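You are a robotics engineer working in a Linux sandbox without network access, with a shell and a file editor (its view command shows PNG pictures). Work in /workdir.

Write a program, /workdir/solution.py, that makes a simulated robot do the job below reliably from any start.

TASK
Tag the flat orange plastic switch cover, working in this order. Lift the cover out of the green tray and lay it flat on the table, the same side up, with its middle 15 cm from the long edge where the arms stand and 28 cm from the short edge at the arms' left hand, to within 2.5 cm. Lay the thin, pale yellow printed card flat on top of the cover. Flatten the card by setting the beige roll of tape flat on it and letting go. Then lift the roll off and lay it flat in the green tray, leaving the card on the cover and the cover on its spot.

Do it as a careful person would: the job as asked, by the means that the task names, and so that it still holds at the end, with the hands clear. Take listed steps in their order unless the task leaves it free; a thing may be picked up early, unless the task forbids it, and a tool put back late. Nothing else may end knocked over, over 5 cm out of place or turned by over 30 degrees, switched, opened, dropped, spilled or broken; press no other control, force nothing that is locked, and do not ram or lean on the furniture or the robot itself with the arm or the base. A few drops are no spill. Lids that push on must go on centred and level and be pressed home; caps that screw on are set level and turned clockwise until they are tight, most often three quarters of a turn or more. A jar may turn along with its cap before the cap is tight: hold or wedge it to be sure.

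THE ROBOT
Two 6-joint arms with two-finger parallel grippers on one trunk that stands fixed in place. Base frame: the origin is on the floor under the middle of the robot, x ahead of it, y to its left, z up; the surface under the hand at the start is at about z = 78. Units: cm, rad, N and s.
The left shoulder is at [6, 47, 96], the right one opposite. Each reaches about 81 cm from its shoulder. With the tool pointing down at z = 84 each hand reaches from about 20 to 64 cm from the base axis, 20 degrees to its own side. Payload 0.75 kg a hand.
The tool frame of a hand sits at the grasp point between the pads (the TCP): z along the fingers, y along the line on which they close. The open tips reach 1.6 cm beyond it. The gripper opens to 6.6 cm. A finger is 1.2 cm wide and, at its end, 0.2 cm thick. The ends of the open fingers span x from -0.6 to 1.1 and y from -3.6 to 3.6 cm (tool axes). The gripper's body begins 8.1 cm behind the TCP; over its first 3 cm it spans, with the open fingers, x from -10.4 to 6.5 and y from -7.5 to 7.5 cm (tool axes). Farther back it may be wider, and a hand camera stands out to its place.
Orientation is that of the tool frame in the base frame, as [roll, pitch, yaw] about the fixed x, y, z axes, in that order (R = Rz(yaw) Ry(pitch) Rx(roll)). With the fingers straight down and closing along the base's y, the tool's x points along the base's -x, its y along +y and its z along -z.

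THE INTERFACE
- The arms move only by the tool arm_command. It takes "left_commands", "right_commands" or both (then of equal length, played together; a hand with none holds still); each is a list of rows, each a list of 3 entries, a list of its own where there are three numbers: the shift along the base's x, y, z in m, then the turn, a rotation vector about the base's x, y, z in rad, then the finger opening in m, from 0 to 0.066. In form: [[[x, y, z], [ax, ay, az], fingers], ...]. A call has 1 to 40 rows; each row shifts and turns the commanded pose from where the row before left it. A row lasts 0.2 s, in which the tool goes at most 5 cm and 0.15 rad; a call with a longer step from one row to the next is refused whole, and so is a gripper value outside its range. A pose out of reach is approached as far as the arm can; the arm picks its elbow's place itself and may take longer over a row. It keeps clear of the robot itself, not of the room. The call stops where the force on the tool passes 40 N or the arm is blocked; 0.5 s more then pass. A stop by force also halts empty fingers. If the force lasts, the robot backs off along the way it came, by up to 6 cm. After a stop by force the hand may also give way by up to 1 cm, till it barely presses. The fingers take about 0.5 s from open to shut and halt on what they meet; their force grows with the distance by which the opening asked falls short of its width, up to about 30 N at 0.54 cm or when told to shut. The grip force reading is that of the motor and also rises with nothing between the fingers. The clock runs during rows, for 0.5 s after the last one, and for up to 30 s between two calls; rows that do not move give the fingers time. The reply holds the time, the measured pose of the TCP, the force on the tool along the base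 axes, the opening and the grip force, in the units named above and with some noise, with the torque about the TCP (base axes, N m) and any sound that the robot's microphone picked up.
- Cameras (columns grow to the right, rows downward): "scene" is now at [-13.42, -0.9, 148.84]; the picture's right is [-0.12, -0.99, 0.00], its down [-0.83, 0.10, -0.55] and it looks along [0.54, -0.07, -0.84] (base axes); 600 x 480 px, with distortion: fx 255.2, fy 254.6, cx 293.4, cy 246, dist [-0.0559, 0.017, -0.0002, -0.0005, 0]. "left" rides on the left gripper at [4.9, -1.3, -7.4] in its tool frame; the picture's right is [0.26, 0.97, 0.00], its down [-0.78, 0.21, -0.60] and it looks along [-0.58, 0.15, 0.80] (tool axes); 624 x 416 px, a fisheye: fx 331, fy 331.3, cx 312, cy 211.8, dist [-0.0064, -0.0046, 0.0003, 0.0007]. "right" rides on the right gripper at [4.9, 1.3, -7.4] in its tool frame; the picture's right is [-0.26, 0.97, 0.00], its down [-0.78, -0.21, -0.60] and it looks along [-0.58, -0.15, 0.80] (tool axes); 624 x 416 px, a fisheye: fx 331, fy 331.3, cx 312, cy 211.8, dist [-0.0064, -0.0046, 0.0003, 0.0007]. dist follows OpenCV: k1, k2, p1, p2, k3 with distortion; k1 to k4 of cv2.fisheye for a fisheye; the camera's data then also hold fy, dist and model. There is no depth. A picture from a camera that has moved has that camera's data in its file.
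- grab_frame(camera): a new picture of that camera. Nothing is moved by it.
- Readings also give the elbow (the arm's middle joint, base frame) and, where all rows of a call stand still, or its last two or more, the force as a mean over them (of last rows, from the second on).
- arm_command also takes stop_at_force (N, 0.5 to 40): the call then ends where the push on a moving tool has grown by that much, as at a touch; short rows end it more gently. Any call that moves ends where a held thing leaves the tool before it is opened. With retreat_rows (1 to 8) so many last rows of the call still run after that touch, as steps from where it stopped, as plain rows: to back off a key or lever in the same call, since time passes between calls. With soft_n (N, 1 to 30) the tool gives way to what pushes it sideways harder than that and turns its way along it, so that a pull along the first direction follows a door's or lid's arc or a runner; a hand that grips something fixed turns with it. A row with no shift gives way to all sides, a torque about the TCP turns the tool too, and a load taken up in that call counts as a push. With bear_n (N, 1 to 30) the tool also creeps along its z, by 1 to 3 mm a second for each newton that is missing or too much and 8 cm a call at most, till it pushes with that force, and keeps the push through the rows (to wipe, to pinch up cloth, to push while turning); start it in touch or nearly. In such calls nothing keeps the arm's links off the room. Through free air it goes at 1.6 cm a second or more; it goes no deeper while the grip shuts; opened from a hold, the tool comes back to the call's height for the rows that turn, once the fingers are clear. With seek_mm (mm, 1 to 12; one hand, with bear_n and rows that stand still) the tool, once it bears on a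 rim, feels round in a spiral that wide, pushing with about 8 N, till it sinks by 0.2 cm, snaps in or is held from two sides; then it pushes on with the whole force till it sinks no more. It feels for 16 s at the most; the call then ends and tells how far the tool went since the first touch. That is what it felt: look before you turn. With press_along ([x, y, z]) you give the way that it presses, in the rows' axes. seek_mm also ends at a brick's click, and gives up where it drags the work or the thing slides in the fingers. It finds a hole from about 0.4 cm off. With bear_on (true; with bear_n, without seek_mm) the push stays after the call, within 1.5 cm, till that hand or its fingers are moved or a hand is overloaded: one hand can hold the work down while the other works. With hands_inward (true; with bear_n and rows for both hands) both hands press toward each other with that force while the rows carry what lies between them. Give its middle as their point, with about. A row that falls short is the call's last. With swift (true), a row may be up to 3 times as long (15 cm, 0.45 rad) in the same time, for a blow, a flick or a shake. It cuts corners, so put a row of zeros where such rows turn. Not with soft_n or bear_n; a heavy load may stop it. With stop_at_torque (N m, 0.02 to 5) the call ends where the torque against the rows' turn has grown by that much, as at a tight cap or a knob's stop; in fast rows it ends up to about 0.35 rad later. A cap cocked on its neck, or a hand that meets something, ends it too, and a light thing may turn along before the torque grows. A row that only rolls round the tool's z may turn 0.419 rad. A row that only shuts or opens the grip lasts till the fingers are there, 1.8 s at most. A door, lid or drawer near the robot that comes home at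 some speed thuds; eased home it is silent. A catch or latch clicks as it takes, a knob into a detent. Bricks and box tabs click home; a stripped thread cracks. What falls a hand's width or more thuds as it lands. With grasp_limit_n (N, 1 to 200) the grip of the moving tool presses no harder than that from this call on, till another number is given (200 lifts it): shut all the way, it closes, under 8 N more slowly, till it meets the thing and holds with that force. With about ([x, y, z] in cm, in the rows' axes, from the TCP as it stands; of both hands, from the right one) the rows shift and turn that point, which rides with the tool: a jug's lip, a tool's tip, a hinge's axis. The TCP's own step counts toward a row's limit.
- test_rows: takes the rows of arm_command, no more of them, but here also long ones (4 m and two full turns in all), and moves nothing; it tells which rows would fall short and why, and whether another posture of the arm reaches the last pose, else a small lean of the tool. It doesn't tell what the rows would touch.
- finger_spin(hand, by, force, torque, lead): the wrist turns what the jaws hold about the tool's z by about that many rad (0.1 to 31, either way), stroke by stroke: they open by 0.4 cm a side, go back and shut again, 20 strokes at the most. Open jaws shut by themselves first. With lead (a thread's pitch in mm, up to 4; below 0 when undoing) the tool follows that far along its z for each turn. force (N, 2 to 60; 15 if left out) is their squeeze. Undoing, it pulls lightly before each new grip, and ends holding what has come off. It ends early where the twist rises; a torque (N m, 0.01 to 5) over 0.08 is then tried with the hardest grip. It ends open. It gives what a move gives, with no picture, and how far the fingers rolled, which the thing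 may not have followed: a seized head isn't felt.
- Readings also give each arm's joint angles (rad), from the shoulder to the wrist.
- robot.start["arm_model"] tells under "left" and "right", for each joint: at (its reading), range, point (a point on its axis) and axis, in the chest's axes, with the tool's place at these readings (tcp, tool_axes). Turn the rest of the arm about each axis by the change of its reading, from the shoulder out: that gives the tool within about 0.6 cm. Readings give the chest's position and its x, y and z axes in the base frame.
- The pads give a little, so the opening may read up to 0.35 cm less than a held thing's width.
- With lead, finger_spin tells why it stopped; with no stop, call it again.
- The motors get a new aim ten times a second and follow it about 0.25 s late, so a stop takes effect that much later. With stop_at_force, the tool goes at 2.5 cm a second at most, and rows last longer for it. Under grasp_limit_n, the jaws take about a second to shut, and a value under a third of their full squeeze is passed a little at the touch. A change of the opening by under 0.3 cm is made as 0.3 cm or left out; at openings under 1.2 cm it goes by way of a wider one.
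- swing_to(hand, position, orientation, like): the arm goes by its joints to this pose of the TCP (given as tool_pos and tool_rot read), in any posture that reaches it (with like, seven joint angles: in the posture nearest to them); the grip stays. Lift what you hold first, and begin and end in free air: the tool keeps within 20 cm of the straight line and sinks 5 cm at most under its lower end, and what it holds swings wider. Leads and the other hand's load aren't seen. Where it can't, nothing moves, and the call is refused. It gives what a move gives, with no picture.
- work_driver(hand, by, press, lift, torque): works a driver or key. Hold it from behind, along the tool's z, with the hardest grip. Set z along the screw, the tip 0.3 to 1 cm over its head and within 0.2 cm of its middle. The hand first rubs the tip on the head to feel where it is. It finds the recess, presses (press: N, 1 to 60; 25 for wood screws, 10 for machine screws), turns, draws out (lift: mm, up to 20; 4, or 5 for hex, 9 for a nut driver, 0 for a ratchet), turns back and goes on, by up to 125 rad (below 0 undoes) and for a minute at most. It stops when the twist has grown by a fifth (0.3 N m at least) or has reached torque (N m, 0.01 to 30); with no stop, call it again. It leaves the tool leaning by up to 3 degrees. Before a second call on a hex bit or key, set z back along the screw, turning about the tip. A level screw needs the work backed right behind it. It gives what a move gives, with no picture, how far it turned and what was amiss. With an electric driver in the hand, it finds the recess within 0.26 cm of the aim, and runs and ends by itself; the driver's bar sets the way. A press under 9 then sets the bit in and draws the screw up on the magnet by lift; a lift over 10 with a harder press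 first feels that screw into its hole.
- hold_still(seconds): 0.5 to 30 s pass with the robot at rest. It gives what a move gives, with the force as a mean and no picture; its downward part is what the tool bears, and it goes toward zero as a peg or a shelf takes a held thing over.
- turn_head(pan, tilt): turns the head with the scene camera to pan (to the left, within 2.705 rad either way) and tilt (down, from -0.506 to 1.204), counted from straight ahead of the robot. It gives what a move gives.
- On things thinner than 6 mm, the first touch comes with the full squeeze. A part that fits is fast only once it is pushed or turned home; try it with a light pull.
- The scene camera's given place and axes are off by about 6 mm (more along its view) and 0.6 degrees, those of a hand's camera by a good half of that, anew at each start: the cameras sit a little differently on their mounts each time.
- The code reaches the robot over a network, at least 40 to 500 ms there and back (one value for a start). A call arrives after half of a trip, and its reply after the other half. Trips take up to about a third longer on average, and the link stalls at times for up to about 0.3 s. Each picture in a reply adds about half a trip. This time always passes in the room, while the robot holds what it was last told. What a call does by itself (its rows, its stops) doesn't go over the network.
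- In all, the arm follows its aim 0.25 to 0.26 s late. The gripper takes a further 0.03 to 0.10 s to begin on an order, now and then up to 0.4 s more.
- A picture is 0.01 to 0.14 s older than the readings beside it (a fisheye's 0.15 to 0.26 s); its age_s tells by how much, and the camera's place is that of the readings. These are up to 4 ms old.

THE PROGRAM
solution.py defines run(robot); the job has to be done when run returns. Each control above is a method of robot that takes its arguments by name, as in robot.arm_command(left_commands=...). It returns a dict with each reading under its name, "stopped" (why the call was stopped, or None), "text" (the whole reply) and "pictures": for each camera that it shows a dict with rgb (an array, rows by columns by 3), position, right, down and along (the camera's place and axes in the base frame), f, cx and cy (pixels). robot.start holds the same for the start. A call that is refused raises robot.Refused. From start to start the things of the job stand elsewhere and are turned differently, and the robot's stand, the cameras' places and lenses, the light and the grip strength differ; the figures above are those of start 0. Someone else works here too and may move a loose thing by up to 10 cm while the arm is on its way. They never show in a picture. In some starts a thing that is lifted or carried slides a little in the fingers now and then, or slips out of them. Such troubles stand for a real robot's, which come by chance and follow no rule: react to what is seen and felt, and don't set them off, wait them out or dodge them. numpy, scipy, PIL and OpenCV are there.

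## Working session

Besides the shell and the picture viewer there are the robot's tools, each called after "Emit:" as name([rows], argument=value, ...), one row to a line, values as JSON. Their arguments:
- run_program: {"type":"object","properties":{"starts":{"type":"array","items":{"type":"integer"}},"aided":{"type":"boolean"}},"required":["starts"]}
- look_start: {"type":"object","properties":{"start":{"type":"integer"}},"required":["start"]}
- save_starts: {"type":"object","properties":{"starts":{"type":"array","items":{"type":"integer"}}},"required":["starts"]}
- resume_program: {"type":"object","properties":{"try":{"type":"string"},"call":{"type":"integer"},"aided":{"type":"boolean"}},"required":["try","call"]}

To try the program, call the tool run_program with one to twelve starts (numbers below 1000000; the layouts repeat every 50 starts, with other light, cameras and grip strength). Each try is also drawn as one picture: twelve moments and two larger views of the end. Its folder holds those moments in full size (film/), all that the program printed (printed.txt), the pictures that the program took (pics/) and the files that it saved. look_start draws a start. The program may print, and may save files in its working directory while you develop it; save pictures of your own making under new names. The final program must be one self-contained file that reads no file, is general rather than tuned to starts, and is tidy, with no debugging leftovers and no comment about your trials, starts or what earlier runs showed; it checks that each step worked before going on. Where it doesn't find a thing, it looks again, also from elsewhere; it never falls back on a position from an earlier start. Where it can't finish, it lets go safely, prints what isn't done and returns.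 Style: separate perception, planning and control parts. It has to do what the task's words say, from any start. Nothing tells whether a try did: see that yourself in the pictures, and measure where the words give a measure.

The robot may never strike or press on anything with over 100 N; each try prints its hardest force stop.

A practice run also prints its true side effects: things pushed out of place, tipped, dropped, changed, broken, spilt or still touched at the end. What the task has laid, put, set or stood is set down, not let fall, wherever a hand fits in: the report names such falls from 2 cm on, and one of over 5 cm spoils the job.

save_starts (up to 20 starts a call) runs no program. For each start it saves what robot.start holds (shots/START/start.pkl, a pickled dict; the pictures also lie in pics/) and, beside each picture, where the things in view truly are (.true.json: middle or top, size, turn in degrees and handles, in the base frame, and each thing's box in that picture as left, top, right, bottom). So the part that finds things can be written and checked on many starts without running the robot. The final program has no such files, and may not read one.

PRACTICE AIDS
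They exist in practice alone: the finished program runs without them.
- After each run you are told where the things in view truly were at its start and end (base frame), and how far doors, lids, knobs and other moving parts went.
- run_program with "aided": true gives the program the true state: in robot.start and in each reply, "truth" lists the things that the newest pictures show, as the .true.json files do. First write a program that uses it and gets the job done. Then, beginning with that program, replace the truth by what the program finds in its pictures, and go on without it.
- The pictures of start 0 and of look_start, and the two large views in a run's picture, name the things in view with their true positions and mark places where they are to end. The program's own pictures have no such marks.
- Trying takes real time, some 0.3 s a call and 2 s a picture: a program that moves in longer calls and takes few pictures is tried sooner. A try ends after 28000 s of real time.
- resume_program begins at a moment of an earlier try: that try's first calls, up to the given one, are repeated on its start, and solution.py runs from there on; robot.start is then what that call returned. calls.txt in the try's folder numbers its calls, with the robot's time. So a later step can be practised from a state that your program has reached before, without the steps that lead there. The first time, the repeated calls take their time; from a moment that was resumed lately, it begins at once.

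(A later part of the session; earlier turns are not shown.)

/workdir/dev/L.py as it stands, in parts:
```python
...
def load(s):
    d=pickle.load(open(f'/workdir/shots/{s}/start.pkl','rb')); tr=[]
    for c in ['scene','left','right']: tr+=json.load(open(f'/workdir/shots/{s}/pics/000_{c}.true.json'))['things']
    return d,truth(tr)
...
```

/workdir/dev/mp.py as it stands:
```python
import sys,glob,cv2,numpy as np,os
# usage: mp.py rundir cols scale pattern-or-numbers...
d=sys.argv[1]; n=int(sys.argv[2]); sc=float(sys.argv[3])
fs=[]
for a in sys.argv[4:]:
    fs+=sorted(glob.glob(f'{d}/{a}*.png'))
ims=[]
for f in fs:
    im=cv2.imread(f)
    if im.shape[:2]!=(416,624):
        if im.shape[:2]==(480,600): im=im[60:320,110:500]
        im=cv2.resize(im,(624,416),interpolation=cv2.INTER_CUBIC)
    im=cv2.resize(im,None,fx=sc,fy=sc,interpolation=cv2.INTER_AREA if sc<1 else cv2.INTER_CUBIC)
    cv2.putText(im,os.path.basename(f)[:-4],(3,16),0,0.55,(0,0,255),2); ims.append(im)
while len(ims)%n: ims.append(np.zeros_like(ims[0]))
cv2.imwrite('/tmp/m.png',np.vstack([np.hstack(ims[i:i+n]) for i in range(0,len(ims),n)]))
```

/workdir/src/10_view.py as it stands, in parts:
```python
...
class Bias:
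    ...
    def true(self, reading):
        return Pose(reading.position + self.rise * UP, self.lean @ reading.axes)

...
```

View /workdir/runs/009_start0/film.png

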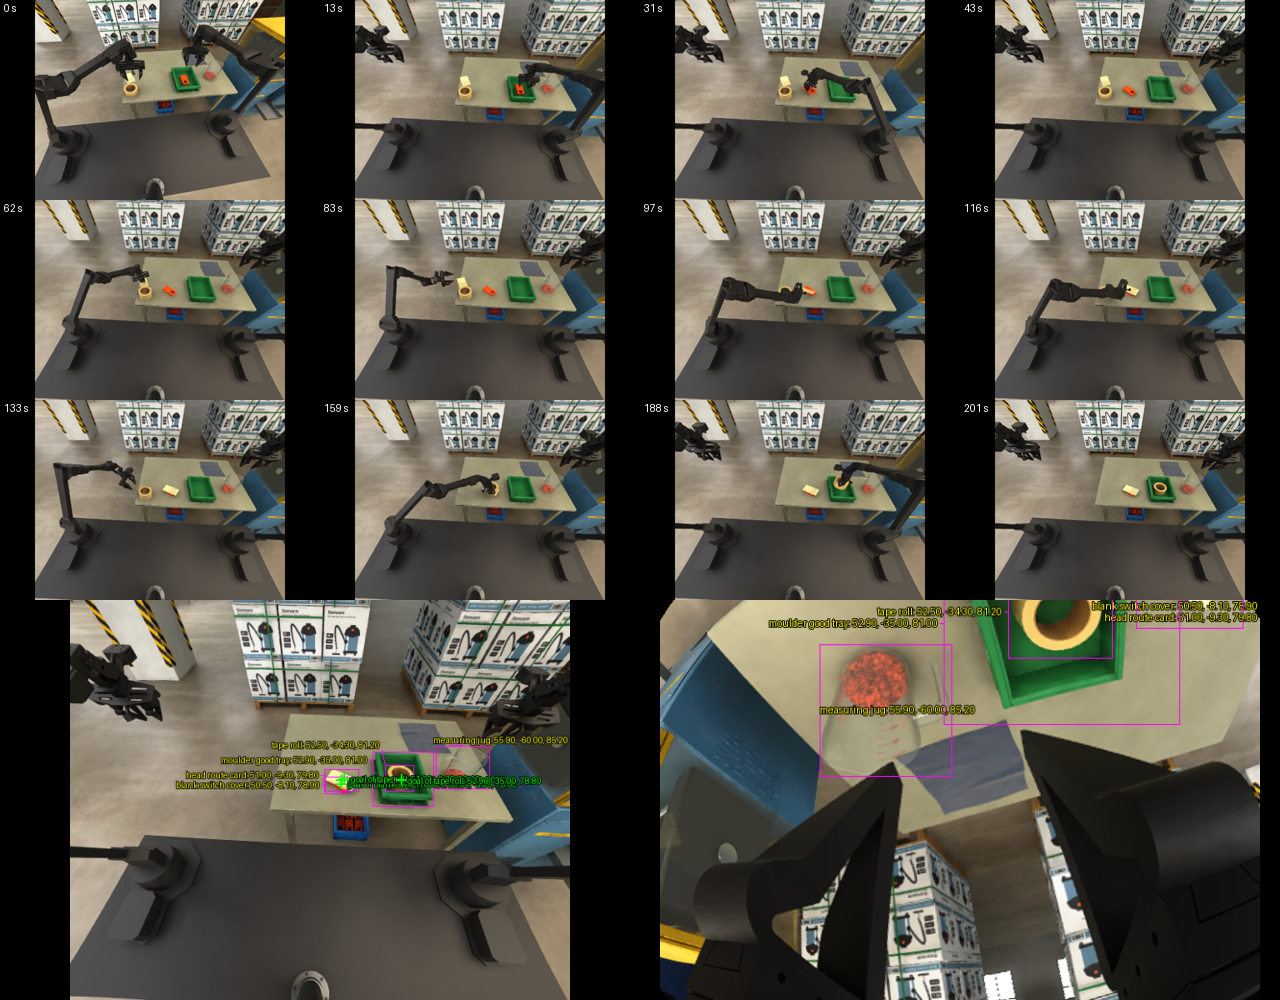

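```bash
cd /workdir; cut -c1-230 runs/009_start0/printed.txt | head -150
```

```text
   pic 4 scene coverT[52.9, -35.0, 79.7]y0t0z[78.8, 80.6] cardT[63.1, 14.9, 78.0]y21t0z[78.0, 78.0] rollT[45.8, 12.5, 80.4]y174t0z[78.0, 82.8]
SURVEY corner [35.21 21.18 78.  ]y-1 tray[ 18.15 -54.76  -0.  ]y0 cover[ 18.13 -54.97   0.8 ]y-1 card[28.01 -4.5   0.  ]y21 roll[10.81 -7.24 -0.  ]y4
LEG cover right tilt10lo [ 52.62 -34.02  78.8 ]y-2 -> [49.85 -7.01 78.  ]y45
  [5 t10] r at[ 39.23 -48.63 113.54] w6.59 grip 6.6 0.0
  [6 t12] r at[ 48.05 -34.23  89.11] w6.59 swing_to err[-0.37 -0.34 -0.9 ][-0.2  1.  -0.2] q [ 0.32  0.3   1.76 -0.07  0.94  0.39]
   pic 7 right coverT[52.9, -35.0, 79.7]y0t0z[78.8, 80.6] cardT[63.1, 14.9, 78.0]y21t0z[78.0, 78.0] rollT[45.8, 12.5, 80.4]y174t0z[78.0, 82.8]
  locate cover exp [ 52.62 -34.02  78.8 ]y-2 -> [ 53.06 -34.7   78.8 ]y-2 lean[ 2.9  3.3 -3.9] rise-0.04 vis1.00 m1.00 odd1.0
  [8 t15] r at[ 52.23 -34.59  85.85] w6.59 pick err[-0.2   0.09 -0.28][0.1 0.2 0.5]
  [9 t16] r at[ 52.9  -34.52  83.28] w6.59 settle err[-0.05  0.17  0.1 ][ 0.2 -0.3  0.2]
  [10 t17] r at[ 53.02 -34.71  83.13] w6.59 settle err[ 0.07 -0.02 -0.05][-0.1 -0.1 -0.4]
   pic 11 right coverT[52.9, -35.0, 79.7]y0t0z[78.8, 80.6] cardT[63.1, 14.9, 78.0]y21t0z[78.0, 78.0] rollT[45.8, 12.5, 80.4]y174t0z[78.0, 82.8]
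  locate cover exp [ 53.06 -34.7   78.8 ]y-2 -> [ 52.96 -34.37  78.8 ]y-1 lean[ 2.5  3.6 -3.9] rise-0.11 vis0.72 m1.00 odd0.5
  [12 t19] r at[ 52.84 -34.61  83.07] w6.59 settle err[-0.01 -0.24 -0.1 ][-0.1  0.1 -0.5]
  [13 t20] r at[ 52.81 -34.49  83.09] w6.59 settle err[-0.04 -0.12 -0.08][ 0.1  0.2 -0.1]
  [14 t22] r at[ 52.93 -34.43  83.27] w6.59 settle err[ 0.08 -0.06  0.1 ][-0.  -0.3  0.1]
   pic 15 right coverT[52.9, -35.0, 79.7]y0t0z[78.8, 80.6] cardT[63.1, 14.9, 78.0]y21t0z[78.0, 78.0] rollT[45.8, 12.5, 80.4]y174t0z[78.0, 82.8]
  locate cover exp [ 52.96 -34.37  78.8 ]y-1 -> [ 52.96 -34.34  78.8 ]y-1 lean[ 2.4  3.5 -3.9] rise-0.17 vis0.78 m1.00 odd0.3
  [16 t24] r at[ 53.08 -34.31  80.91] w6.59 pick err[-0.17  0.04 -0.01][ 0.  -0.   0.1]
  [17 t26] r at[ 53.25 -34.2   80.96] w5.89 grip 0.0 30.2
  [18 t31] r at[50.38 -7.06 81.55] w5.89 put err[-0.01  0.08 -0.61][0.4 0.7 0.1]
   pic 19 right coverT[50.4, -8.1, 80.8]y48t2z[79.7, 81.8] cardT[63.1, 14.9, 78.0]y21t0z[78.0, 78.0] rollT[45.8, 12.5, 80.4]y174t0z[78.0, 82.8]
  inspect cover rel [-0.    0.    0.04][ 0.5 -0.6  0.1] vis0.66 m0.99 odd0.2
  [20 t33] r at[50.5  -7.18 81.62] w5.89 settle err[ 0.1  -0.07 -0.  ][-0.   0.   0.2]
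  [21 t34] r at[50.51 -7.17 81.6 ] w5.89 touch_down True lowest 78.62 F [-10.23, -10.93, 2.41]
  [22 t35] r at[50.51 -7.16 81.58] w6.59 grip 6.6 0.1
  [23 t38] r at[49.78 -7.6  88.02] w6.59 put err[ 0.17  0.33 -0.46][-0.2  0.4 -0.2]
   pic 26 scene coverT[50.5, -8.1, 78.9]y49t0z[78.0, 79.8] cardT[63.1, 14.9, 78.0]y21t0z[78.0, 78.0] rollT[45.8, 12.5, 80.4]y174t0z[78.0, 82.8]
SURVEY corner [35.21 21.18 78.  ]y-1 tray[ 18.11 -54.75  -0.  ]y0 cover[ 15.47 -27.94  -0.  ]y50 card[28.03 -4.5   0.  ]y21 roll[10.8  -7.25 -0.  ]y-4
DRAG (array([26.  , -2.39,  0.  ]), True, np.float64(22.0))
  [27 t46] l at[ 39.14  48.87 114.34] w6.59 grip 6.6 0.0
  [28 t50] l at[57.38 17.27 85.  ] w6.59 swing_to err[-0.24 -0.15 -1.61][ 0.7  0.9 -0.2] q [ 0.53  0.72  1.22 -0.01  0.83  0.8 ]
   pic 29 left coverT[50.5, -8.1, 78.9]y49t0z[78.0, 79.8] cardT[63.1, 14.9, 78.0]y21t0z[78.0, 78.0] rollT[45.8, 12.5, 80.4]y174t0z[78.0, 82.8]
  locate card exp [63.18 16.32 78.  ]y20 -> [63.11 15.28 78.  ]y20 lean[ 0.8 -1.4 -1.2] rise0.02 vis0.96 m1.00 odd0.4
  edge [35.16 20.94 78.  ]y-1 card rel [28.03 -5.3   0.  ]
  [30 t53] l at[61.95 14.41 82.86] w0.00 drag_card err[-0.04  0.19 -0.24][0.1 0.1 0.1]
  [31 t55] l at[61.93 14.35 80.94] w0.00 settle err[-0.06  0.13  0.04][-0.1  0.2  0.5]
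  [35 t60] l at[61.94 14.29 79.73] w0.00 touch_down True lowest 78.4 F [-4.06, 2.84, 7.22]
  [40 t67] l at[59.96 17.06 79.68] w0.00 rub [-1.99  2.93  0.  ]
  [41 t69] l at[59.58 17.18 82.14] w0.00 rise err[-0.38  0.12 -1.54][0.9 1.6 0.1]
  [42 t72] l at[55.92 19.22 87.14] w6.59 drag_card err[0.34 0.07 0.53][ 0.  -0.5  0.1]
   pic 43 left coverT[50.5, -8.1, 78.9]y49t0z[78.0, 79.8] cardT[61.0, 17.7, 78.0]y20t0z[78.0, 78.0] rollT[45.8, 12.5, 80.4]y174t0z[78.0, 82.8]
  locate card exp [61.13 18.05 78.  ]y20 -> [60.98 18.02 78.  ]y19 lean[ 1.  -1.3 -1.2] rise-0.00 vis1.00 m1.00 odd0.2
  edge [35.16 20.94 78.  ]y-1 card rel [25.85 -2.58  0.  ]
PINCH az-58 dip8 grip[4.72 3.77 0.  ] cost8.2
  [46 t83] l at[61.69 27.   83.69] w6.59 swing_to err[-0.04  0.03 -1.36][0.3 1.9 0.3] q [ 0.07  0.88  1.61 -1.13 -1.06  2.19]
   pic 47 left coverT[50.5, -8.1, 78.9]y49t0z[78.0, 79.8] cardT[61.0, 17.7, 78.0]y20t0z[78.0, 78.0] rollT[45.8, 12.5, 80.4]y174t0z[78.0, 82.8]
  locate card exp [60.98 18.02 78.  ]y19 -> [61.7  18.74 78.  ]y19 lean[-0.1  0.5 -3.4] rise-0.24 vis0.69 m0.99 odd0.5
  [48 t85] l at[63.41 26.1  79.81] w6.59 settle err[-0.12  0.09 -0.24][-0.2  0.1  0.2]
   pic 49 left coverT[50.5, -8.1, 78.9]y49t0z[78.0, 79.8] cardT[61.0, 17.7, 78.0]y20t0z[78.0, 78.0] rollT[45.8, 12.5, 80.4]y174t0z[78.0, 82.8]
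  locate card exp [61.7  18.74 78.  ]y19 -> [61.65 18.82 78.  ]y19 lean[-0.3  0.4 -3.4] rise-0.18 vis0.42 m0.98 odd0.4
  [50 t88] l at[64.91 23.39 80.03] w6.59 settle err[-0.19 -0.17 -0.02][-0.  -0.3 -0. ]
   pic 51 left coverT[50.5, -8.1, 78.9]y49t0z[78.0, 79.8] cardT[61.0, 17.7, 78.0]y20t0z[78.0, 78.0] rollT[45.8, 12.5, 80.4]y174t0z[78.0, 82.8]
  [52 t89] l at[65.   23.42 79.9 ] w1.43 take_card err[ 0.09  0.03 -0.13][0.2 0.4 0.4]
  [53 t91] l at[65.01 23.42 79.9 ] w0.00 grip 0.0 26.5
   pic 54 left coverT[50.5, -8.1, 78.9]y49t0z[78.0, 79.8] cardT[61.2, 17.4, 79.7]y20t8z[79.0, 80.4] rollT[45.8, 12.5, 80.4]y174t0z[78.0, 82.8]
LAY az-15 dip32 card[50.2 -7.  79.8]y62 cover[50.93 -7.2  78.  ]y49 cost4.7
  [55 t97] l at[43.78  0.57 86.84] w0.00 lay_card err[0.37 0.37 0.12][ 1.8 -0.4 -0.2]
   pic 56 left coverT[50.5, -8.1, 78.9]y49t0z[78.0, 79.8] cardT[44.5, -5.1, 85.8]y66t31z[83.4, 88.3] rollT[45.8, 12.5, 80.4]y174t0z[78.0, 82.8]
  locate cover exp [50.93 -7.2  78.  ]y49 -> [50.71 -8.79 78.  ]y49 lean[-3.1 -1.1 -2.2] rise0.01 vis0.42 m0.71 odd0.8
LAY az-15 dip32 card[49.99 -8.6  79.8 ]y62 cover[50.71 -8.79 78.  ]y49 cost4.9
  [57 t100] l at[49.85 -3.15 86.07] w0.00 lay_card err[-0.11  0.06 -0.16][-0.2  0.   0.3]
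   pic 58 left coverT[50.5, -8.1, 78.9]y49t0z[78.0, 79.8] cardT[50.4, -8.7, 84.6]y66t33z[82.1, 87.2] rollT[45.8, 12.5, 80.4]y174t0z[78.0, 82.8]
  [59 t102] l at[49.95 -3.18 83.99] w0.00 settle err[-0.01  0.03 -0.04][ 0.2 -0.1  0.1]
   pic 60 left coverT[50.5, -8.1, 78.9]y49t0z[78.0, 79.8] cardT[50.5, -8.7, 82.5]y65t33z[80.0, 85.0] rollT[45.8, 12.5, 80.4]y174t0z[78.0, 82.8]
  [61 t103] l at[50.   -3.33 83.82] w1.27 lay_card err[ 0.1  -0.14  0.27][-0.4 -0.1 -0.3]
   pic 62 left coverT[50.5, -8.1, 78.9]y49t0z[78.0, 79.8] cardT[50.7, -9.0, 81.0]y63t29z[78.5, 83.6] rollT[45.8, 12.5, 80.4]y174t0z[78.0, 82.8]
  [63 t105] l at[49.99 -3.22 83.21] w2.62 lay_card err[ 0.06 -0.02 -0.13][-0.1  0.  -0.2]
   pic 64 left coverT[50.5, -8.1, 78.9]y49t0z[78.0, 79.8] cardT[50.8, -9.1, 80.6]y64t18z[78.8, 82.3] rollT[45.8, 12.5, 80.4]y174t0z[78.0, 82.8]
  [65 t107] l at[50.04 -3.22 82.93] w4.02 lay_card err[-0.01  0.01 -0.16][0.1 0.2 0.3]
   pic 66 left coverT[50.5, -8.1, 78.9]y49t0z[78.0, 79.8] cardT[50.8, -9.1, 80.2]y63t10z[79.3, 81.1] rollT[45.8, 12.5, 80.4]y174t0z[78.0, 82.8]
  [67 t109] l at[50.21 -3.4  82.67] w5.32 lay_card err[-0.04 -0.12 -0.16][-0.2 -0.   0.4]
   pic 68 left coverT[50.5, -8.1, 78.9]y49t0z[78.0, 79.8] cardT[50.9, -9.3, 79.9]y63t2z[79.7, 80.1] rollT[45.8, 12.5, 80.4]y174t0z[78.0, 82.8]
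  [69 t110] l at[50.64 -3.5  82.44] w6.59 lay_card err[ 0.1  -0.14 -0.11][-0.2 -0.2 -0. ]
   pic 70 left coverT[50.5, -8.1, 78.9]y49t0z[78.0, 79.8] cardT[50.9, -9.3, 79.8]y63t0z[79.8, 79.9] rollT[45.8, 12.5, 80.4]y174t0z[78.0, 82.8]
  [71 t113] l at[47.85 -2.69 81.74] w6.59 lay_card err[ 0.11  0.03 -0.7 ][ 0.7  0.3 -0.1]
   pic 72 left coverT[50.5, -8.1, 78.9]y49t0z[78.0, 79.8] cardT[50.9, -9.3, 79.8]y63t0z[79.8, 79.9] rollT[45.8, 12.5, 80.4]y174t0z[78.0, 82.8]
  [73 t116] l at[46.09 -2.4  87.95] w6.59 lay_card err[ 0.17 -0.23  0.21][-0.3 -0.3 -0. ]
   pic 74 left coverT[50.5, -8.1, 78.9]y49t0z[78.0, 79.8] cardT[50.9, -9.3, 79.8]y63t0z[79.8, 79.9] rollT[45.8, 12.5, 80.4]y174t0z[78.0, 82.8]
  inspect card rel [-0.62 -1.54  0.37][-1.7  3.1 -1.4] vis0.53 m1.00 odd0.4
   pic 77 scene coverT[50.5, -8.1, 78.9]y49t0z[78.0, 79.8] cardT[50.9, -9.3, 79.8]y63t0z[79.8, 79.9] rollT[45.8, 12.5, 80.4]y174t0z[78.0, 82.8]
SURVEY corner [35.26 21.3  78.  ]y-1 tray[ 18.33 -54.8   -0.  ]y1 cover[ 15.47 -28.74  -0.  ]y50 card[ 16.21 -29.21   1.8 ]y65 roll[10.79 -7.33 -0.  ]y3
LEG roll left tilt42lo [45.92 13.79 78.  ]y-103 -> [50.23 -7.71 79.8 ]y-75
  [78 t125] l at[ 56.73  48.94 134.21] w6.59 grip 6.6 0.0
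  [81 t133] l at[48.03 22.26 86.85] w6.59 swing_to err[ 0.13  0.16 -1.71][ 1.3  1.  -0.1] q [ 0.26  0.58  1.54  0.8   1.16 -1.92]
   pic 82 left coverT[50.5, -8.1, 78.9]y49t0z[78.0, 79.8] cardT[50.9, -9.3, 79.8]y63t0z[79.8, 79.9] rollT[45.8, 12.5, 80.4]y174t0z[78.0, 82.8]
  locate roll exp [45.92 13.79 78.  ]y-103 -> [46.06 12.26 78.  ]y-103 lean[-1.  -1.1  0. ] rise-0.54 vis0.91 m0.83 odd1.1
  [83 t136] l at[42.52 17.72 87.16] w4.40 pick err[-0.05  0.05 -0.06][ 0.6  0.2 -0. ]
  [84 t138] l at[41.89 15.77 84.94] w4.40 settle err[-0.21  0.06 -0.05][0.1 0.6 0.1]
  [85 t139] l at[42.21 15.57 85.03] w4.40 settle err[ 0.11 -0.14  0.04][-0.3 -0.1 -0.1]
  [86 t140] l at[42.11 15.66 84.85] w4.40 settle err[ 0.01 -0.05 -0.14][-0.1  0.   0.2]
   pic 87 left coverT[50.5, -8.1, 78.9]y49t0z[78.0, 79.8] cardT[50.9, -9.3, 79.8]y63t0z[79.8, 79.9] rollT[45.8, 12.5, 80.4]y174t0z[78.0, 82.8]
  locate roll exp [46.06 12.26 78.  ]y-103 -> [46.16 12.73 78.  ]y-103 lean[ 1.1 -1.2 -0. ] rise-0.41 vis0.74 m0.80 odd2.0
  [88 t143] l at[41.66 13.79 82.14] w4.40 pick err[0.06 0.12 0.01][ 0.1 -0.5  0.1]
  [89 t145] l at[41.7  13.69 82.2 ] w2.13 grip 0.0 29.9
  [90 t149] l at[45.59 -9.74 85.15] w2.00 put err[-0.36  0.33 -1.85][1.7 0.9 0.2]
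   pic 91 left coverT[50.5, -8.1, 78.9]y49t0z[78.0, 79.8] cardT[50.9, -9.3, 79.8]y63t0z[79.8, 79.9] rollT[49.5, -9.1, 83.7]y-155t4z[80.9, 86.5]
  inspect roll rel [ 0.25 -0.28 -0.07][ 0.5 -4.7  0. ] vis0.47 m1.00 odd1.1
  [92 t151] l at[ 46.14 -10.19  85.51] w2.00 settle err[-0.14 -0.1  -0.1 ][0.1 0.4 0. ]
  [97 t157] l at[ 46.3  -10.28  83.83] w2.00 touch_down False lowest 82.61 F [2.06, -2.93, 4.22]
  [98 t159] l at[ 46.25 -10.26  83.87] w4.40 grip 4.4 0.0
  [99 t162] l at[45.38 -6.37 88.71] w4.40 put err[ 0.22 -0.22 -0.72][-0.1 -0.   0.3]
   pic 102 scene coverT[50.5, -8.1, 78.9]y49t0z[78.0, 79.8] cardT[51.0, -9.3, 79.8]y63t0z[79.8, 79.8] rollT[50.1, -9.4, 82.2]y-156t0z[79.8, 84.6]
SURVEY corner [35.22 21.3  78.  ]y-1 tray[ 18.24 -54.84  -0.  ]y0 cover[ 15.47 -28.74  -0.  ]y50 card[ 16.21 -29.21   1.8 ]y65 roll[ 15.22 -29.39   1.8 ]y14
LEG roll right tilt10lo [49.99 -8.32 79.8 ]y58 -> [ 52.62 -33.81  78.8 ]y60
  [103 t170] r at[ 39.4  -48.   115.51] w6.59 grip 6.6 0.1
  [104 t174] r at[ 47.91 -11.77  92.58] w6.59 swing_to err[ 0.17  0.1  -1.43][-0.4  1.3 -0.3] q [ 0.68  0.62  1.11  0.07  1.27 -0.34]
   pic 105 right coverT[50.5, -8.1, 78.9]y49t0z[78.0, 79.8] cardT[51.0, -9.3, 79.8]y63t0z[79.8, 79.8] rollT[50.1, -9.4, 82.2]y-156t0z[79.8, 84.6]
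  locate roll exp [49.99 -8.32 79.8 ]y58 -> [50.01 -8.7  79.8 ]y58 lean[2.1 4.5 0. ] rise0.20 vis0.95 m0.78 odd1.2
  [106 t176] r at[45.66 -7.12 90.08] w4.43 pick err[-0.03 -0.28 -0.05][-0.1 -0.2  0.6]
  [107 t178] r at[45.94 -6.39 87.13] w4.43 settle err[-0.03  0.01 -0.05][-0.1 -0.4  0. ]
   pic 108 right coverT[50.5, -8.1, 78.9]y49t0z[78.0, 79.8] cardT[51.0, -9.3, 79.8]y63t0z[79.8, 79.8] rollT[50.1, -9.4, 82.2]y-156t0z[79.8, 84.6]
  locate roll exp [50.01 -8.7  79.8 ]y58 -> [49.92 -8.45 79.8 ]y58 lean[ 0.9  5.  -0.1] rise0.17 vis0.84 m0.79 odd1.1
  [109 t180] r at[45.84 -6.03 83.45] w4.43 pick err[-0.35 -0.39 -0.33][-0.8  1.  -0.2]
  [110 t182] r at[46.21 -5.73 83.51] w4.43 pick err[ 0.02 -0.09 -0.27][ 0.  -0.1  0.2]
  [111 t183] r at[46.2  -5.7  83.49] w1.65 grip 0.0 30.1
  [112 t188] r at[ 48.94 -30.73  89.78] w1.65 put err[0.24 0.6  0.29][ 0.8  0.4 -0.2]
   pic 113 right coverT[50.5, -8.1, 78.9]y49t0z[78.0, 79.8] cardT[51.0, -9.3, 79.8]y63t0z[79.8, 79.9] rollT[52.7, -33.3, 88.3]y-150t3z[85.6, 91.1]
  inspect roll rel [0.26 0.3  0.04][-0.2 -0.2  0. ] vis0.66 m1.00 odd0.1
  [114 t190] r at[ 48.59 -31.89  83.98] w1.65 settle err[-0.25 -0.19  0.02][ 0.3  0.2 -0. ]
  [115 t191] r at[ 48.57 -31.96  83.85] w1.65 touch_down True lowest 80.96 F [3.5, 1.11, 4.14]
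  [116 t193] r at[ 48.54 -32.    83.74] w4.43 grip 4.4 0.0
  [117 t196] r at[ 48.42 -32.82  90.98] w4.43 put err[0.44 0.26 0.35][ 0.3 -0.6  0.3]
   pic 120 scene coverT[50.5, -8.1, 78.9]y49t0z[78.0, 79.8] cardT[51.0, -9.3, 79.8]y63t0z[79.8, 79.9] rollT[52.5, -34.3, 81.2]y-147t0z[78.8, 83.6]
SURVEY corner [35.17 21.4  78.  ]y-1 tray[ 18.17 -54.97  -0.  ]y0 cover[ 15.47 -28.74  -0.  ]y50 card[ 16.18 -29.41   1.8 ]y65 roll[ 17.82 -54.47   0.8 ]y-9
```

```bash
cd /workdir; python3 dev/mp.py runs/009_start0/pics 3 0.8 047_l 051_l 054_l 056_l 058_l 060_l 064_l 070_l 074_l; python3 - <<'E'
import pickle,numpy as np
L=pickle.load(open('/workdir/runs/009_start0/log.pkl','rb'))
for n,name,kw,r,p in L:
    if name=='arm_command' and 'bear_n' in kw:
        s='left' if 'left_commands' in kw else 'right'
        print(n,r['time'],r[s+'_tool_pos'],r.get(s+'_mean force'),len(kw[s+'_commands']))
E
```

```text
21 33.8 [50.51, -7.17, 81.77] [-10.23, -10.93, 2.41] 2
32 56.0 [61.92, 14.34, 80.57] [3.26, -1.4, 4.7] 2
33 57.2 [61.88, 14.32, 80.13] [-0.05, 0.82, 5.28] 2
34 58.4 [61.86, 14.33, 79.74] [1.23, -0.59, 5.05] 2
35 59.6 [61.94, 14.29, 79.71] [-4.06, 2.84, 7.22] 2
36 62.2 [60.37, 16.0, 79.67] None 9
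37 63.8 [59.96, 16.73, 79.66] None 4
38 65.0 [59.84, 16.99, 79.67] None 2
39 66.2 [59.84, 17.02, 79.67] None 2
93 152.0 [46.17, -10.19, 85.75] [-14.61, 16.53, 0.92] 2
94 153.2 [46.23, -10.23, 85.32] [-12.31, 13.86, 1.91] 2
95 154.4 [46.31, -10.28, 85.05] [-0.33, 0.42, 2.81] 2
96 155.6 [46.31, -10.31, 84.6] [-1.72, 1.59, 3.26] 2
97 156.8 [46.3, -10.28, 84.24] [2.06, -2.93, 4.22] 2
115 191.4 [48.57, -31.96, 83.68] [3.5, 1.11, 4.14] 2
```

View /tmp/m.png

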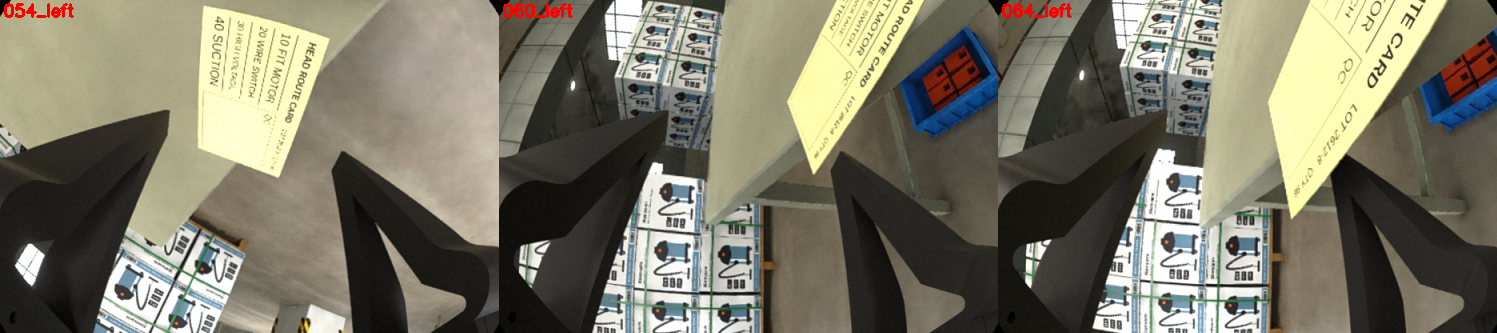

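```bash
cd /workdir; ls runs/009_start0/pics | grep png | tr '\n' ' '; cat dev/mp.py; head -30 runs/009_start0/calls.txt
```

```text
000_left.png 000_right.png 000_scene.png 005_scene.png 008_right.png 013_right.png 018_right.png 024_right.png 033_scene.png 037_left.png 054_left.png 060_left.png 062_left.png 064_left.png 068_left.png 071_left.png 073_left.png 075_left.png 078_left.png 080_left.png 082_left.png 084_left.png 087_left.png 089_left.png 092_left.png 096_scene.png 102_left.png 107_left.png 113_left.png 125_scene.png 128_right.png 132_right.png 138_right.png 146_scene.png import sys,glob,cv2,numpy as np,os
# usage: mp.py rundir cols scale pattern-or-numbers...
d=sys.argv[1]; n=int(sys.argv[2]); sc=float(sys.argv[3])
fs=[]
for a in sys.argv[4:]:
    fs+=sorted(glob.glob(f'{d}/{a}*.png'))
ims=[]
for f in fs:
    im=cv2.imread(f)
    if im.shape[:2]!=(416,624):
        if im.shape[:2]==(480,600): im=im[60:320,110:500]
        im=cv2.resize(im,(624,416),interpolation=cv2.INTER_CUBIC)
    im=cv2.resize(im,None,fx=sc,fy=sc,interpolation=cv2.INTER_AREA if sc<1 else cv2.INTER_CUBIC)
    cv2.putText(im,os.path.basename(f)[:-4],(3,16),0,0.55,(0,0,255),2); ims.append(im)
while len(ims)%n: ims.append(np.zeros_like(ims[0]))
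cv2.imwrite('/tmp/m.png',np.vstack([np.hstack(ims[i:i+n]) for i in range(0,len(ims),n)]))
1 3.5 s arm_command
2 5.9 s arm_command
3 7.3 s turn_head
4 7.6 s grab_frame
5 9.8 s arm_command
6 12.4 s arm_command
7 12.8 s grab_frame
8 14.7 s arm_command
9 16.1 s arm_command
10 17.4 s arm_command
11 17.7 s grab_frame
12 19.2 s arm_command
13 20.4 s arm_command
14 21.6 s arm_command
15 21.9 s grab_frame
16 24.0 s arm_command
17 25.6 s arm_command
18 30.9 s arm_command
19 31.2 s grab_frame
20 32.6 s arm_command
21 33.8 s arm_command
22 35.4 s arm_command
23 38.0 s arm_command
24 41.9 s arm_command
25 43.2 s turn_head
26 43.5 s grab_frame
27 46.5 s arm_command
28 50.1 s arm_command
29 50.4 s grab_frame
30 53.3 s arm_command
```

```bash
cd /workdir; python3 dev/mp.py runs/009_start0/pics 3 0.8 068_l 071_l 073_l 075_l 080_l 087_l 089_l 092_l 107_l
```

```text
(no output)
```

View /tmp/m.png

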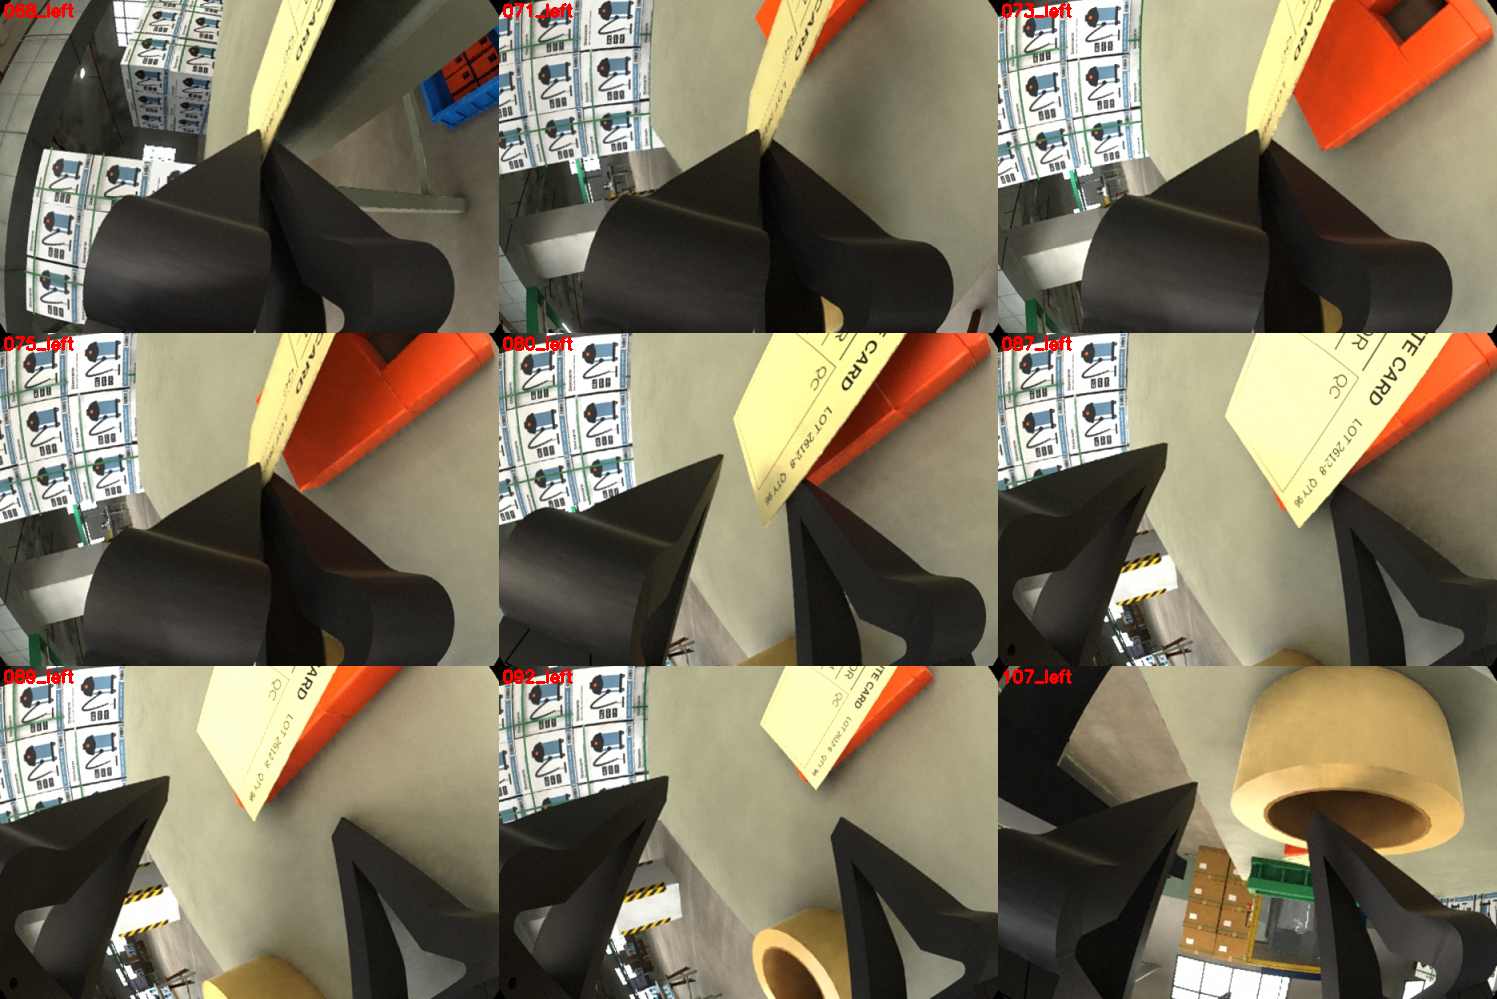

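```bash
cd /workdir; python3 - <<'E'
import json,glob,collections
names=collections.Counter()
for s in range(30):
    fs=glob.glob(f'shots/{s}/pics/*scene*.true.json')
    if not fs: print(s,'none'); continue
    T=json.load(open(fs[0]))
    T=T if isinstance(T,list) else T.get('things',T)
    d={}
    for t in T:
        names[t['name']]+=1
        d.setdefault(t['name'],t)
    if s<1: print(json.dumps(T)[:1500])
    tr=[t for t in T if t['name']=='moulder good tray'][0]; tb=d['moulder table']
    c=lambda t:t.get('centre') or t.get('top') or t.get('middle')
    print(s,'table',c(tb)[:2],'tray',c(tr)[:2],tr.get('yaw'),[(n,c(t)) for n,t in d.items() if n not in('moulder good tray','moulder table','blank switch cover','head route card','tape roll')])
print(names)
E
```

```text
[{"name": "blank switch cover", "centre": [52.9, -35.0, 79.7], "size": [11.0, 6.0, 1.8], "yaw": 0.0, "tilt": 0, "foot_top_z": [78.8, 80.6], "box": [347, 180, 371, 205]}, {"name": "moulder table", "top": [55.0, -30.0, 78.0], "size": [34.0, 90.0], "yaw": 0.0}, {"name": "head route card", "centre": [63.1, 14.9, 78.0], "size": [12.7, 7.6, 0.0], "yaw": 21.0, "tilt": 0, "foot_top_z": [78.0, 78.0], "box": [218, 174, 242, 201]}, {"name": "tape roll", "centre": [45.8, 12.5, 80.4], "size": [11.0, 11.0, 4.8], "yaw": 174.0, "tilt": 0, "foot_top_z": [78.0, 82.8], "box": [213, 200, 248, 233]}, {"name": "moulder good tray", "top": [52.9, -35.0, 78.8], "size": [22.0, 16.0], "yaw": 0.0}, {"name": "moulder good tray", "centre": [52.9, -35.0, 81.0], "size": [26.0, 20.0, 6.0], "yaw": 0.0, "tilt": 0, "foot_top_z": [78.0, 84.0], "box": [325, 159, 399, 224]}, {"name": "measuring jug", "centre": [55.9, -60.0, 85.2], "size": [17.3, 12.0, 14.5], "yaw": 90.0, "tilt": 0, "foot_top_z": [78.0, 92.5], "handles": [[55.9, -52.0, 86.0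]], "box": [398, 143, 454, 193]}]
0 table [55.0, -30.0] tray [52.9, -35.0] 0.0 [('measuring jug', [55.9, -60.0, 85.2])]
1 table [50.0, -30.0] tray [45.0, -39.3] 0.0 []
2 table [50.0, -25.0] tray [47.9, -30.0] 0.0 []
3 table [50.0, -25.0] tray [41.9, -30.0] 0.0 [('measuring jug', [44.9, -55.0, 85.2])]
4 table [50.0, -30.0] tray [52.2, -35.0] 0.0 []
5 table [50.0, -25.0] tray [47.5, -30.0] 0.0 [('measuring jug', [50.5, -55.0, 85.2])]
6 table [50.0, -25.0] tray [45.0, -27.6] 0.0 []
7 table [50.0, -25.0] tray [45.0, -26.7] 0.0 []
8 table [55.0, -20.0] tray [50.0, -30.3] 0.0 []
9 table [50.0, -25.0] tray [49.9, -30.0] 0.0 [('measuring jug', [52.9, -55.0, 85.2])]
10 table [55.0, -20.0] tray [50.0, -29.4] 0.0 []
11 table [50.0, -25.0] tray [50.5, -30.0] 0.0 []
12 table [50.0, -25.0] tray [53.5, -30.0] 0.0 []
13 table [55.0, -30.0] tray [54.3, -35.0] 0.0 []
14 table [50.0, -30.0] tray [53.3, -35.0] 0.0 []
15 table [50.0, -30.0] tray [49.8, -35.0] 0.0 [('measuring jug', [52.8, -60.0, 85.2])]
16 table [55.0, -25.0] tray [55.6, -30.0] 0.0 []
17 table [55.0, -20.0] tray [53.7, -25.0] 0.0 []
18 table [55.0, -25.0] tray [55.5, -30.0] 0.0 []Traceback (most recent call last):
  File "<stdin>", line 13, in <module>
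KeyError: 'moulder table'
```

```bash
cd /workdir; python3 - <<'E'
import json,glob,collections
names=collections.Counter()
for s in range(30):
    d={}
    for f in glob.glob(f'shots/{s}/pics/*.true.json'):
        T=json.load(open(f)); T=T if isinstance(T,list) else T.get('things',T)
        for t in T: d.setdefault(t['name'],t)
    for n in d: names[n]+=1
    c=lambda t:t.get('centre') or t.get('top') or t.get('middle')
    tr=d['moulder good tray']; j=d.get('measuring jug'); cv=d.get('blank switch cover')
    print(s,'tray',c(tr)[:2],tr['yaw'],'cover',cv and [round(a-b,1) for a,b in zip(c(cv)[:2],c(tr))]+[cv['yaw']],'jug',j and ([round(a-b,1) for a,b in zip(c(j)[:2],c(tr))],j['yaw'],j.get('handles')))
print(names)
E
```

```text
0 tray [52.9, -35.0] 0.0 cover [0.0, 0.0, 0.0] jug ([3.0, -25.0], 90.0, [[55.9, -52.0, 86.0]])
1 tray [45.0, -39.3] 0.0 cover [0.0, 0.0, 0.0] jug None
2 tray [47.9, -30.0] 0.0 cover [0.0, 0.0, 0.0] jug None
3 tray [41.9, -30.0] 0.0 cover [0.0, 0.0, 0.0] jug ([3.0, -25.0], 90.0, [[44.9, -47.0, 86.0]])
4 tray [52.2, -35.0] 0.0 cover [0.0, 0.0, 0.0] jug None
5 tray [47.5, -30.0] 0.0 cover [0.0, 0.0, 0.0] jug ([3.0, -25.0], 90.0, [[50.5, -47.0, 86.0]])
6 tray [45.0, -27.6] 0.0 cover [0.0, 0.0, 0.0] jug None
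7 tray [45.0, -26.7] 0.0 cover [0.0, 0.0, 0.0] jug None
8 tray [50.0, -30.3] 0.0 cover [0.0, 0.0, 0.0] jug None
9 tray [49.9, -30.0] 0.0 cover [0.0, 0.0, 0.0] jug ([3.0, -25.0], 90.0, [[52.9, -47.0, 86.0]])
10 tray [50.0, -29.4] 0.0 cover [0.0, 0.0, 0.0] jug None
11 tray [50.5, -30.0] 0.0 cover [0.0, 0.0, 0.0] jug None
12 tray [53.5, -30.0] 0.0 cover [0.0, 0.0, 0.0] jug None
13 tray [54.3, -35.0] 0.0 cover [0.0, 0.0, 0.0] jug None
14 tray [53.3, -35.0] 0.0 cover [0.0, 0.0, 0.0] jug None
15 tray [49.8, -35.0] 0.0 cover [0.0, 0.0, 0.0] jug ([3.0, -25.0], 90.0, [[52.8, -52.0, 86.0]])
16 tray [55.6, -30.0] 0.0 cover [0.0, 0.0, 0.0] jug None
17 tray [53.7, -25.0] 0.0 cover [0.0, 0.0, 0.0] jug None
18 tray [55.5, -30.0] 0.0 cover [0.0, 0.0, 0.0] jug None
19 tray [45.0, -33.1] 0.0 cover [0.0, 0.0, 0.0] jug None
20 tray [45.0, -35.3] 0.0 cover [0.0, 0.0, 0.0] jug None
21 tray [49.4, -30.0] 0.0 cover [0.0, 0.0, 0.0] jug ([3.0, -25.0], 90.0, [[52.4, -47.0, 86.0]])
22 tray [53.7, -25.0] 0.0 cover [0.0, 0.0, 0.0] jug ([3.0, -25.0], 90.0, [[56.7, -42.0, 86.0]])
23 tray [58.3, -25.0] 0.0 cover [0.0, 0.0, 0.0] jug ([3.0, -25.0], 90.0, [[61.3, -42.0, 86.0]])
24 tray [52.2, -30.0] 0.0 cover [0.0, 0.0, 0.0] jug None
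25 tray [50.0, -19.7] 0.0 cover [0.0, 0.0, 0.0] jug ([3.0, -24.9], 90.0, [[53.0, -36.6, 86.0]])
26 tray [50.5, -30.0] 0.0 cover [0.0, 0.0, 0.0] jug None
27 tray [50.0, -35.0] 0.0 cover [0.0, 0.0, 0.0] jug None
28 tray [50.6, -30.0] 0.0 cover [0.0, 0.0, 0.0] jug None
29 tray [42.0, -30.0] 0.0 cover [0.0, 0.0, 0.0] jug None
Counter({'blank switch cover': 30, 'head route card': 30, 'tape roll': 30, 'moulder good tray': 30, 'moulder table': 29, 'measuring jug': 9})
```

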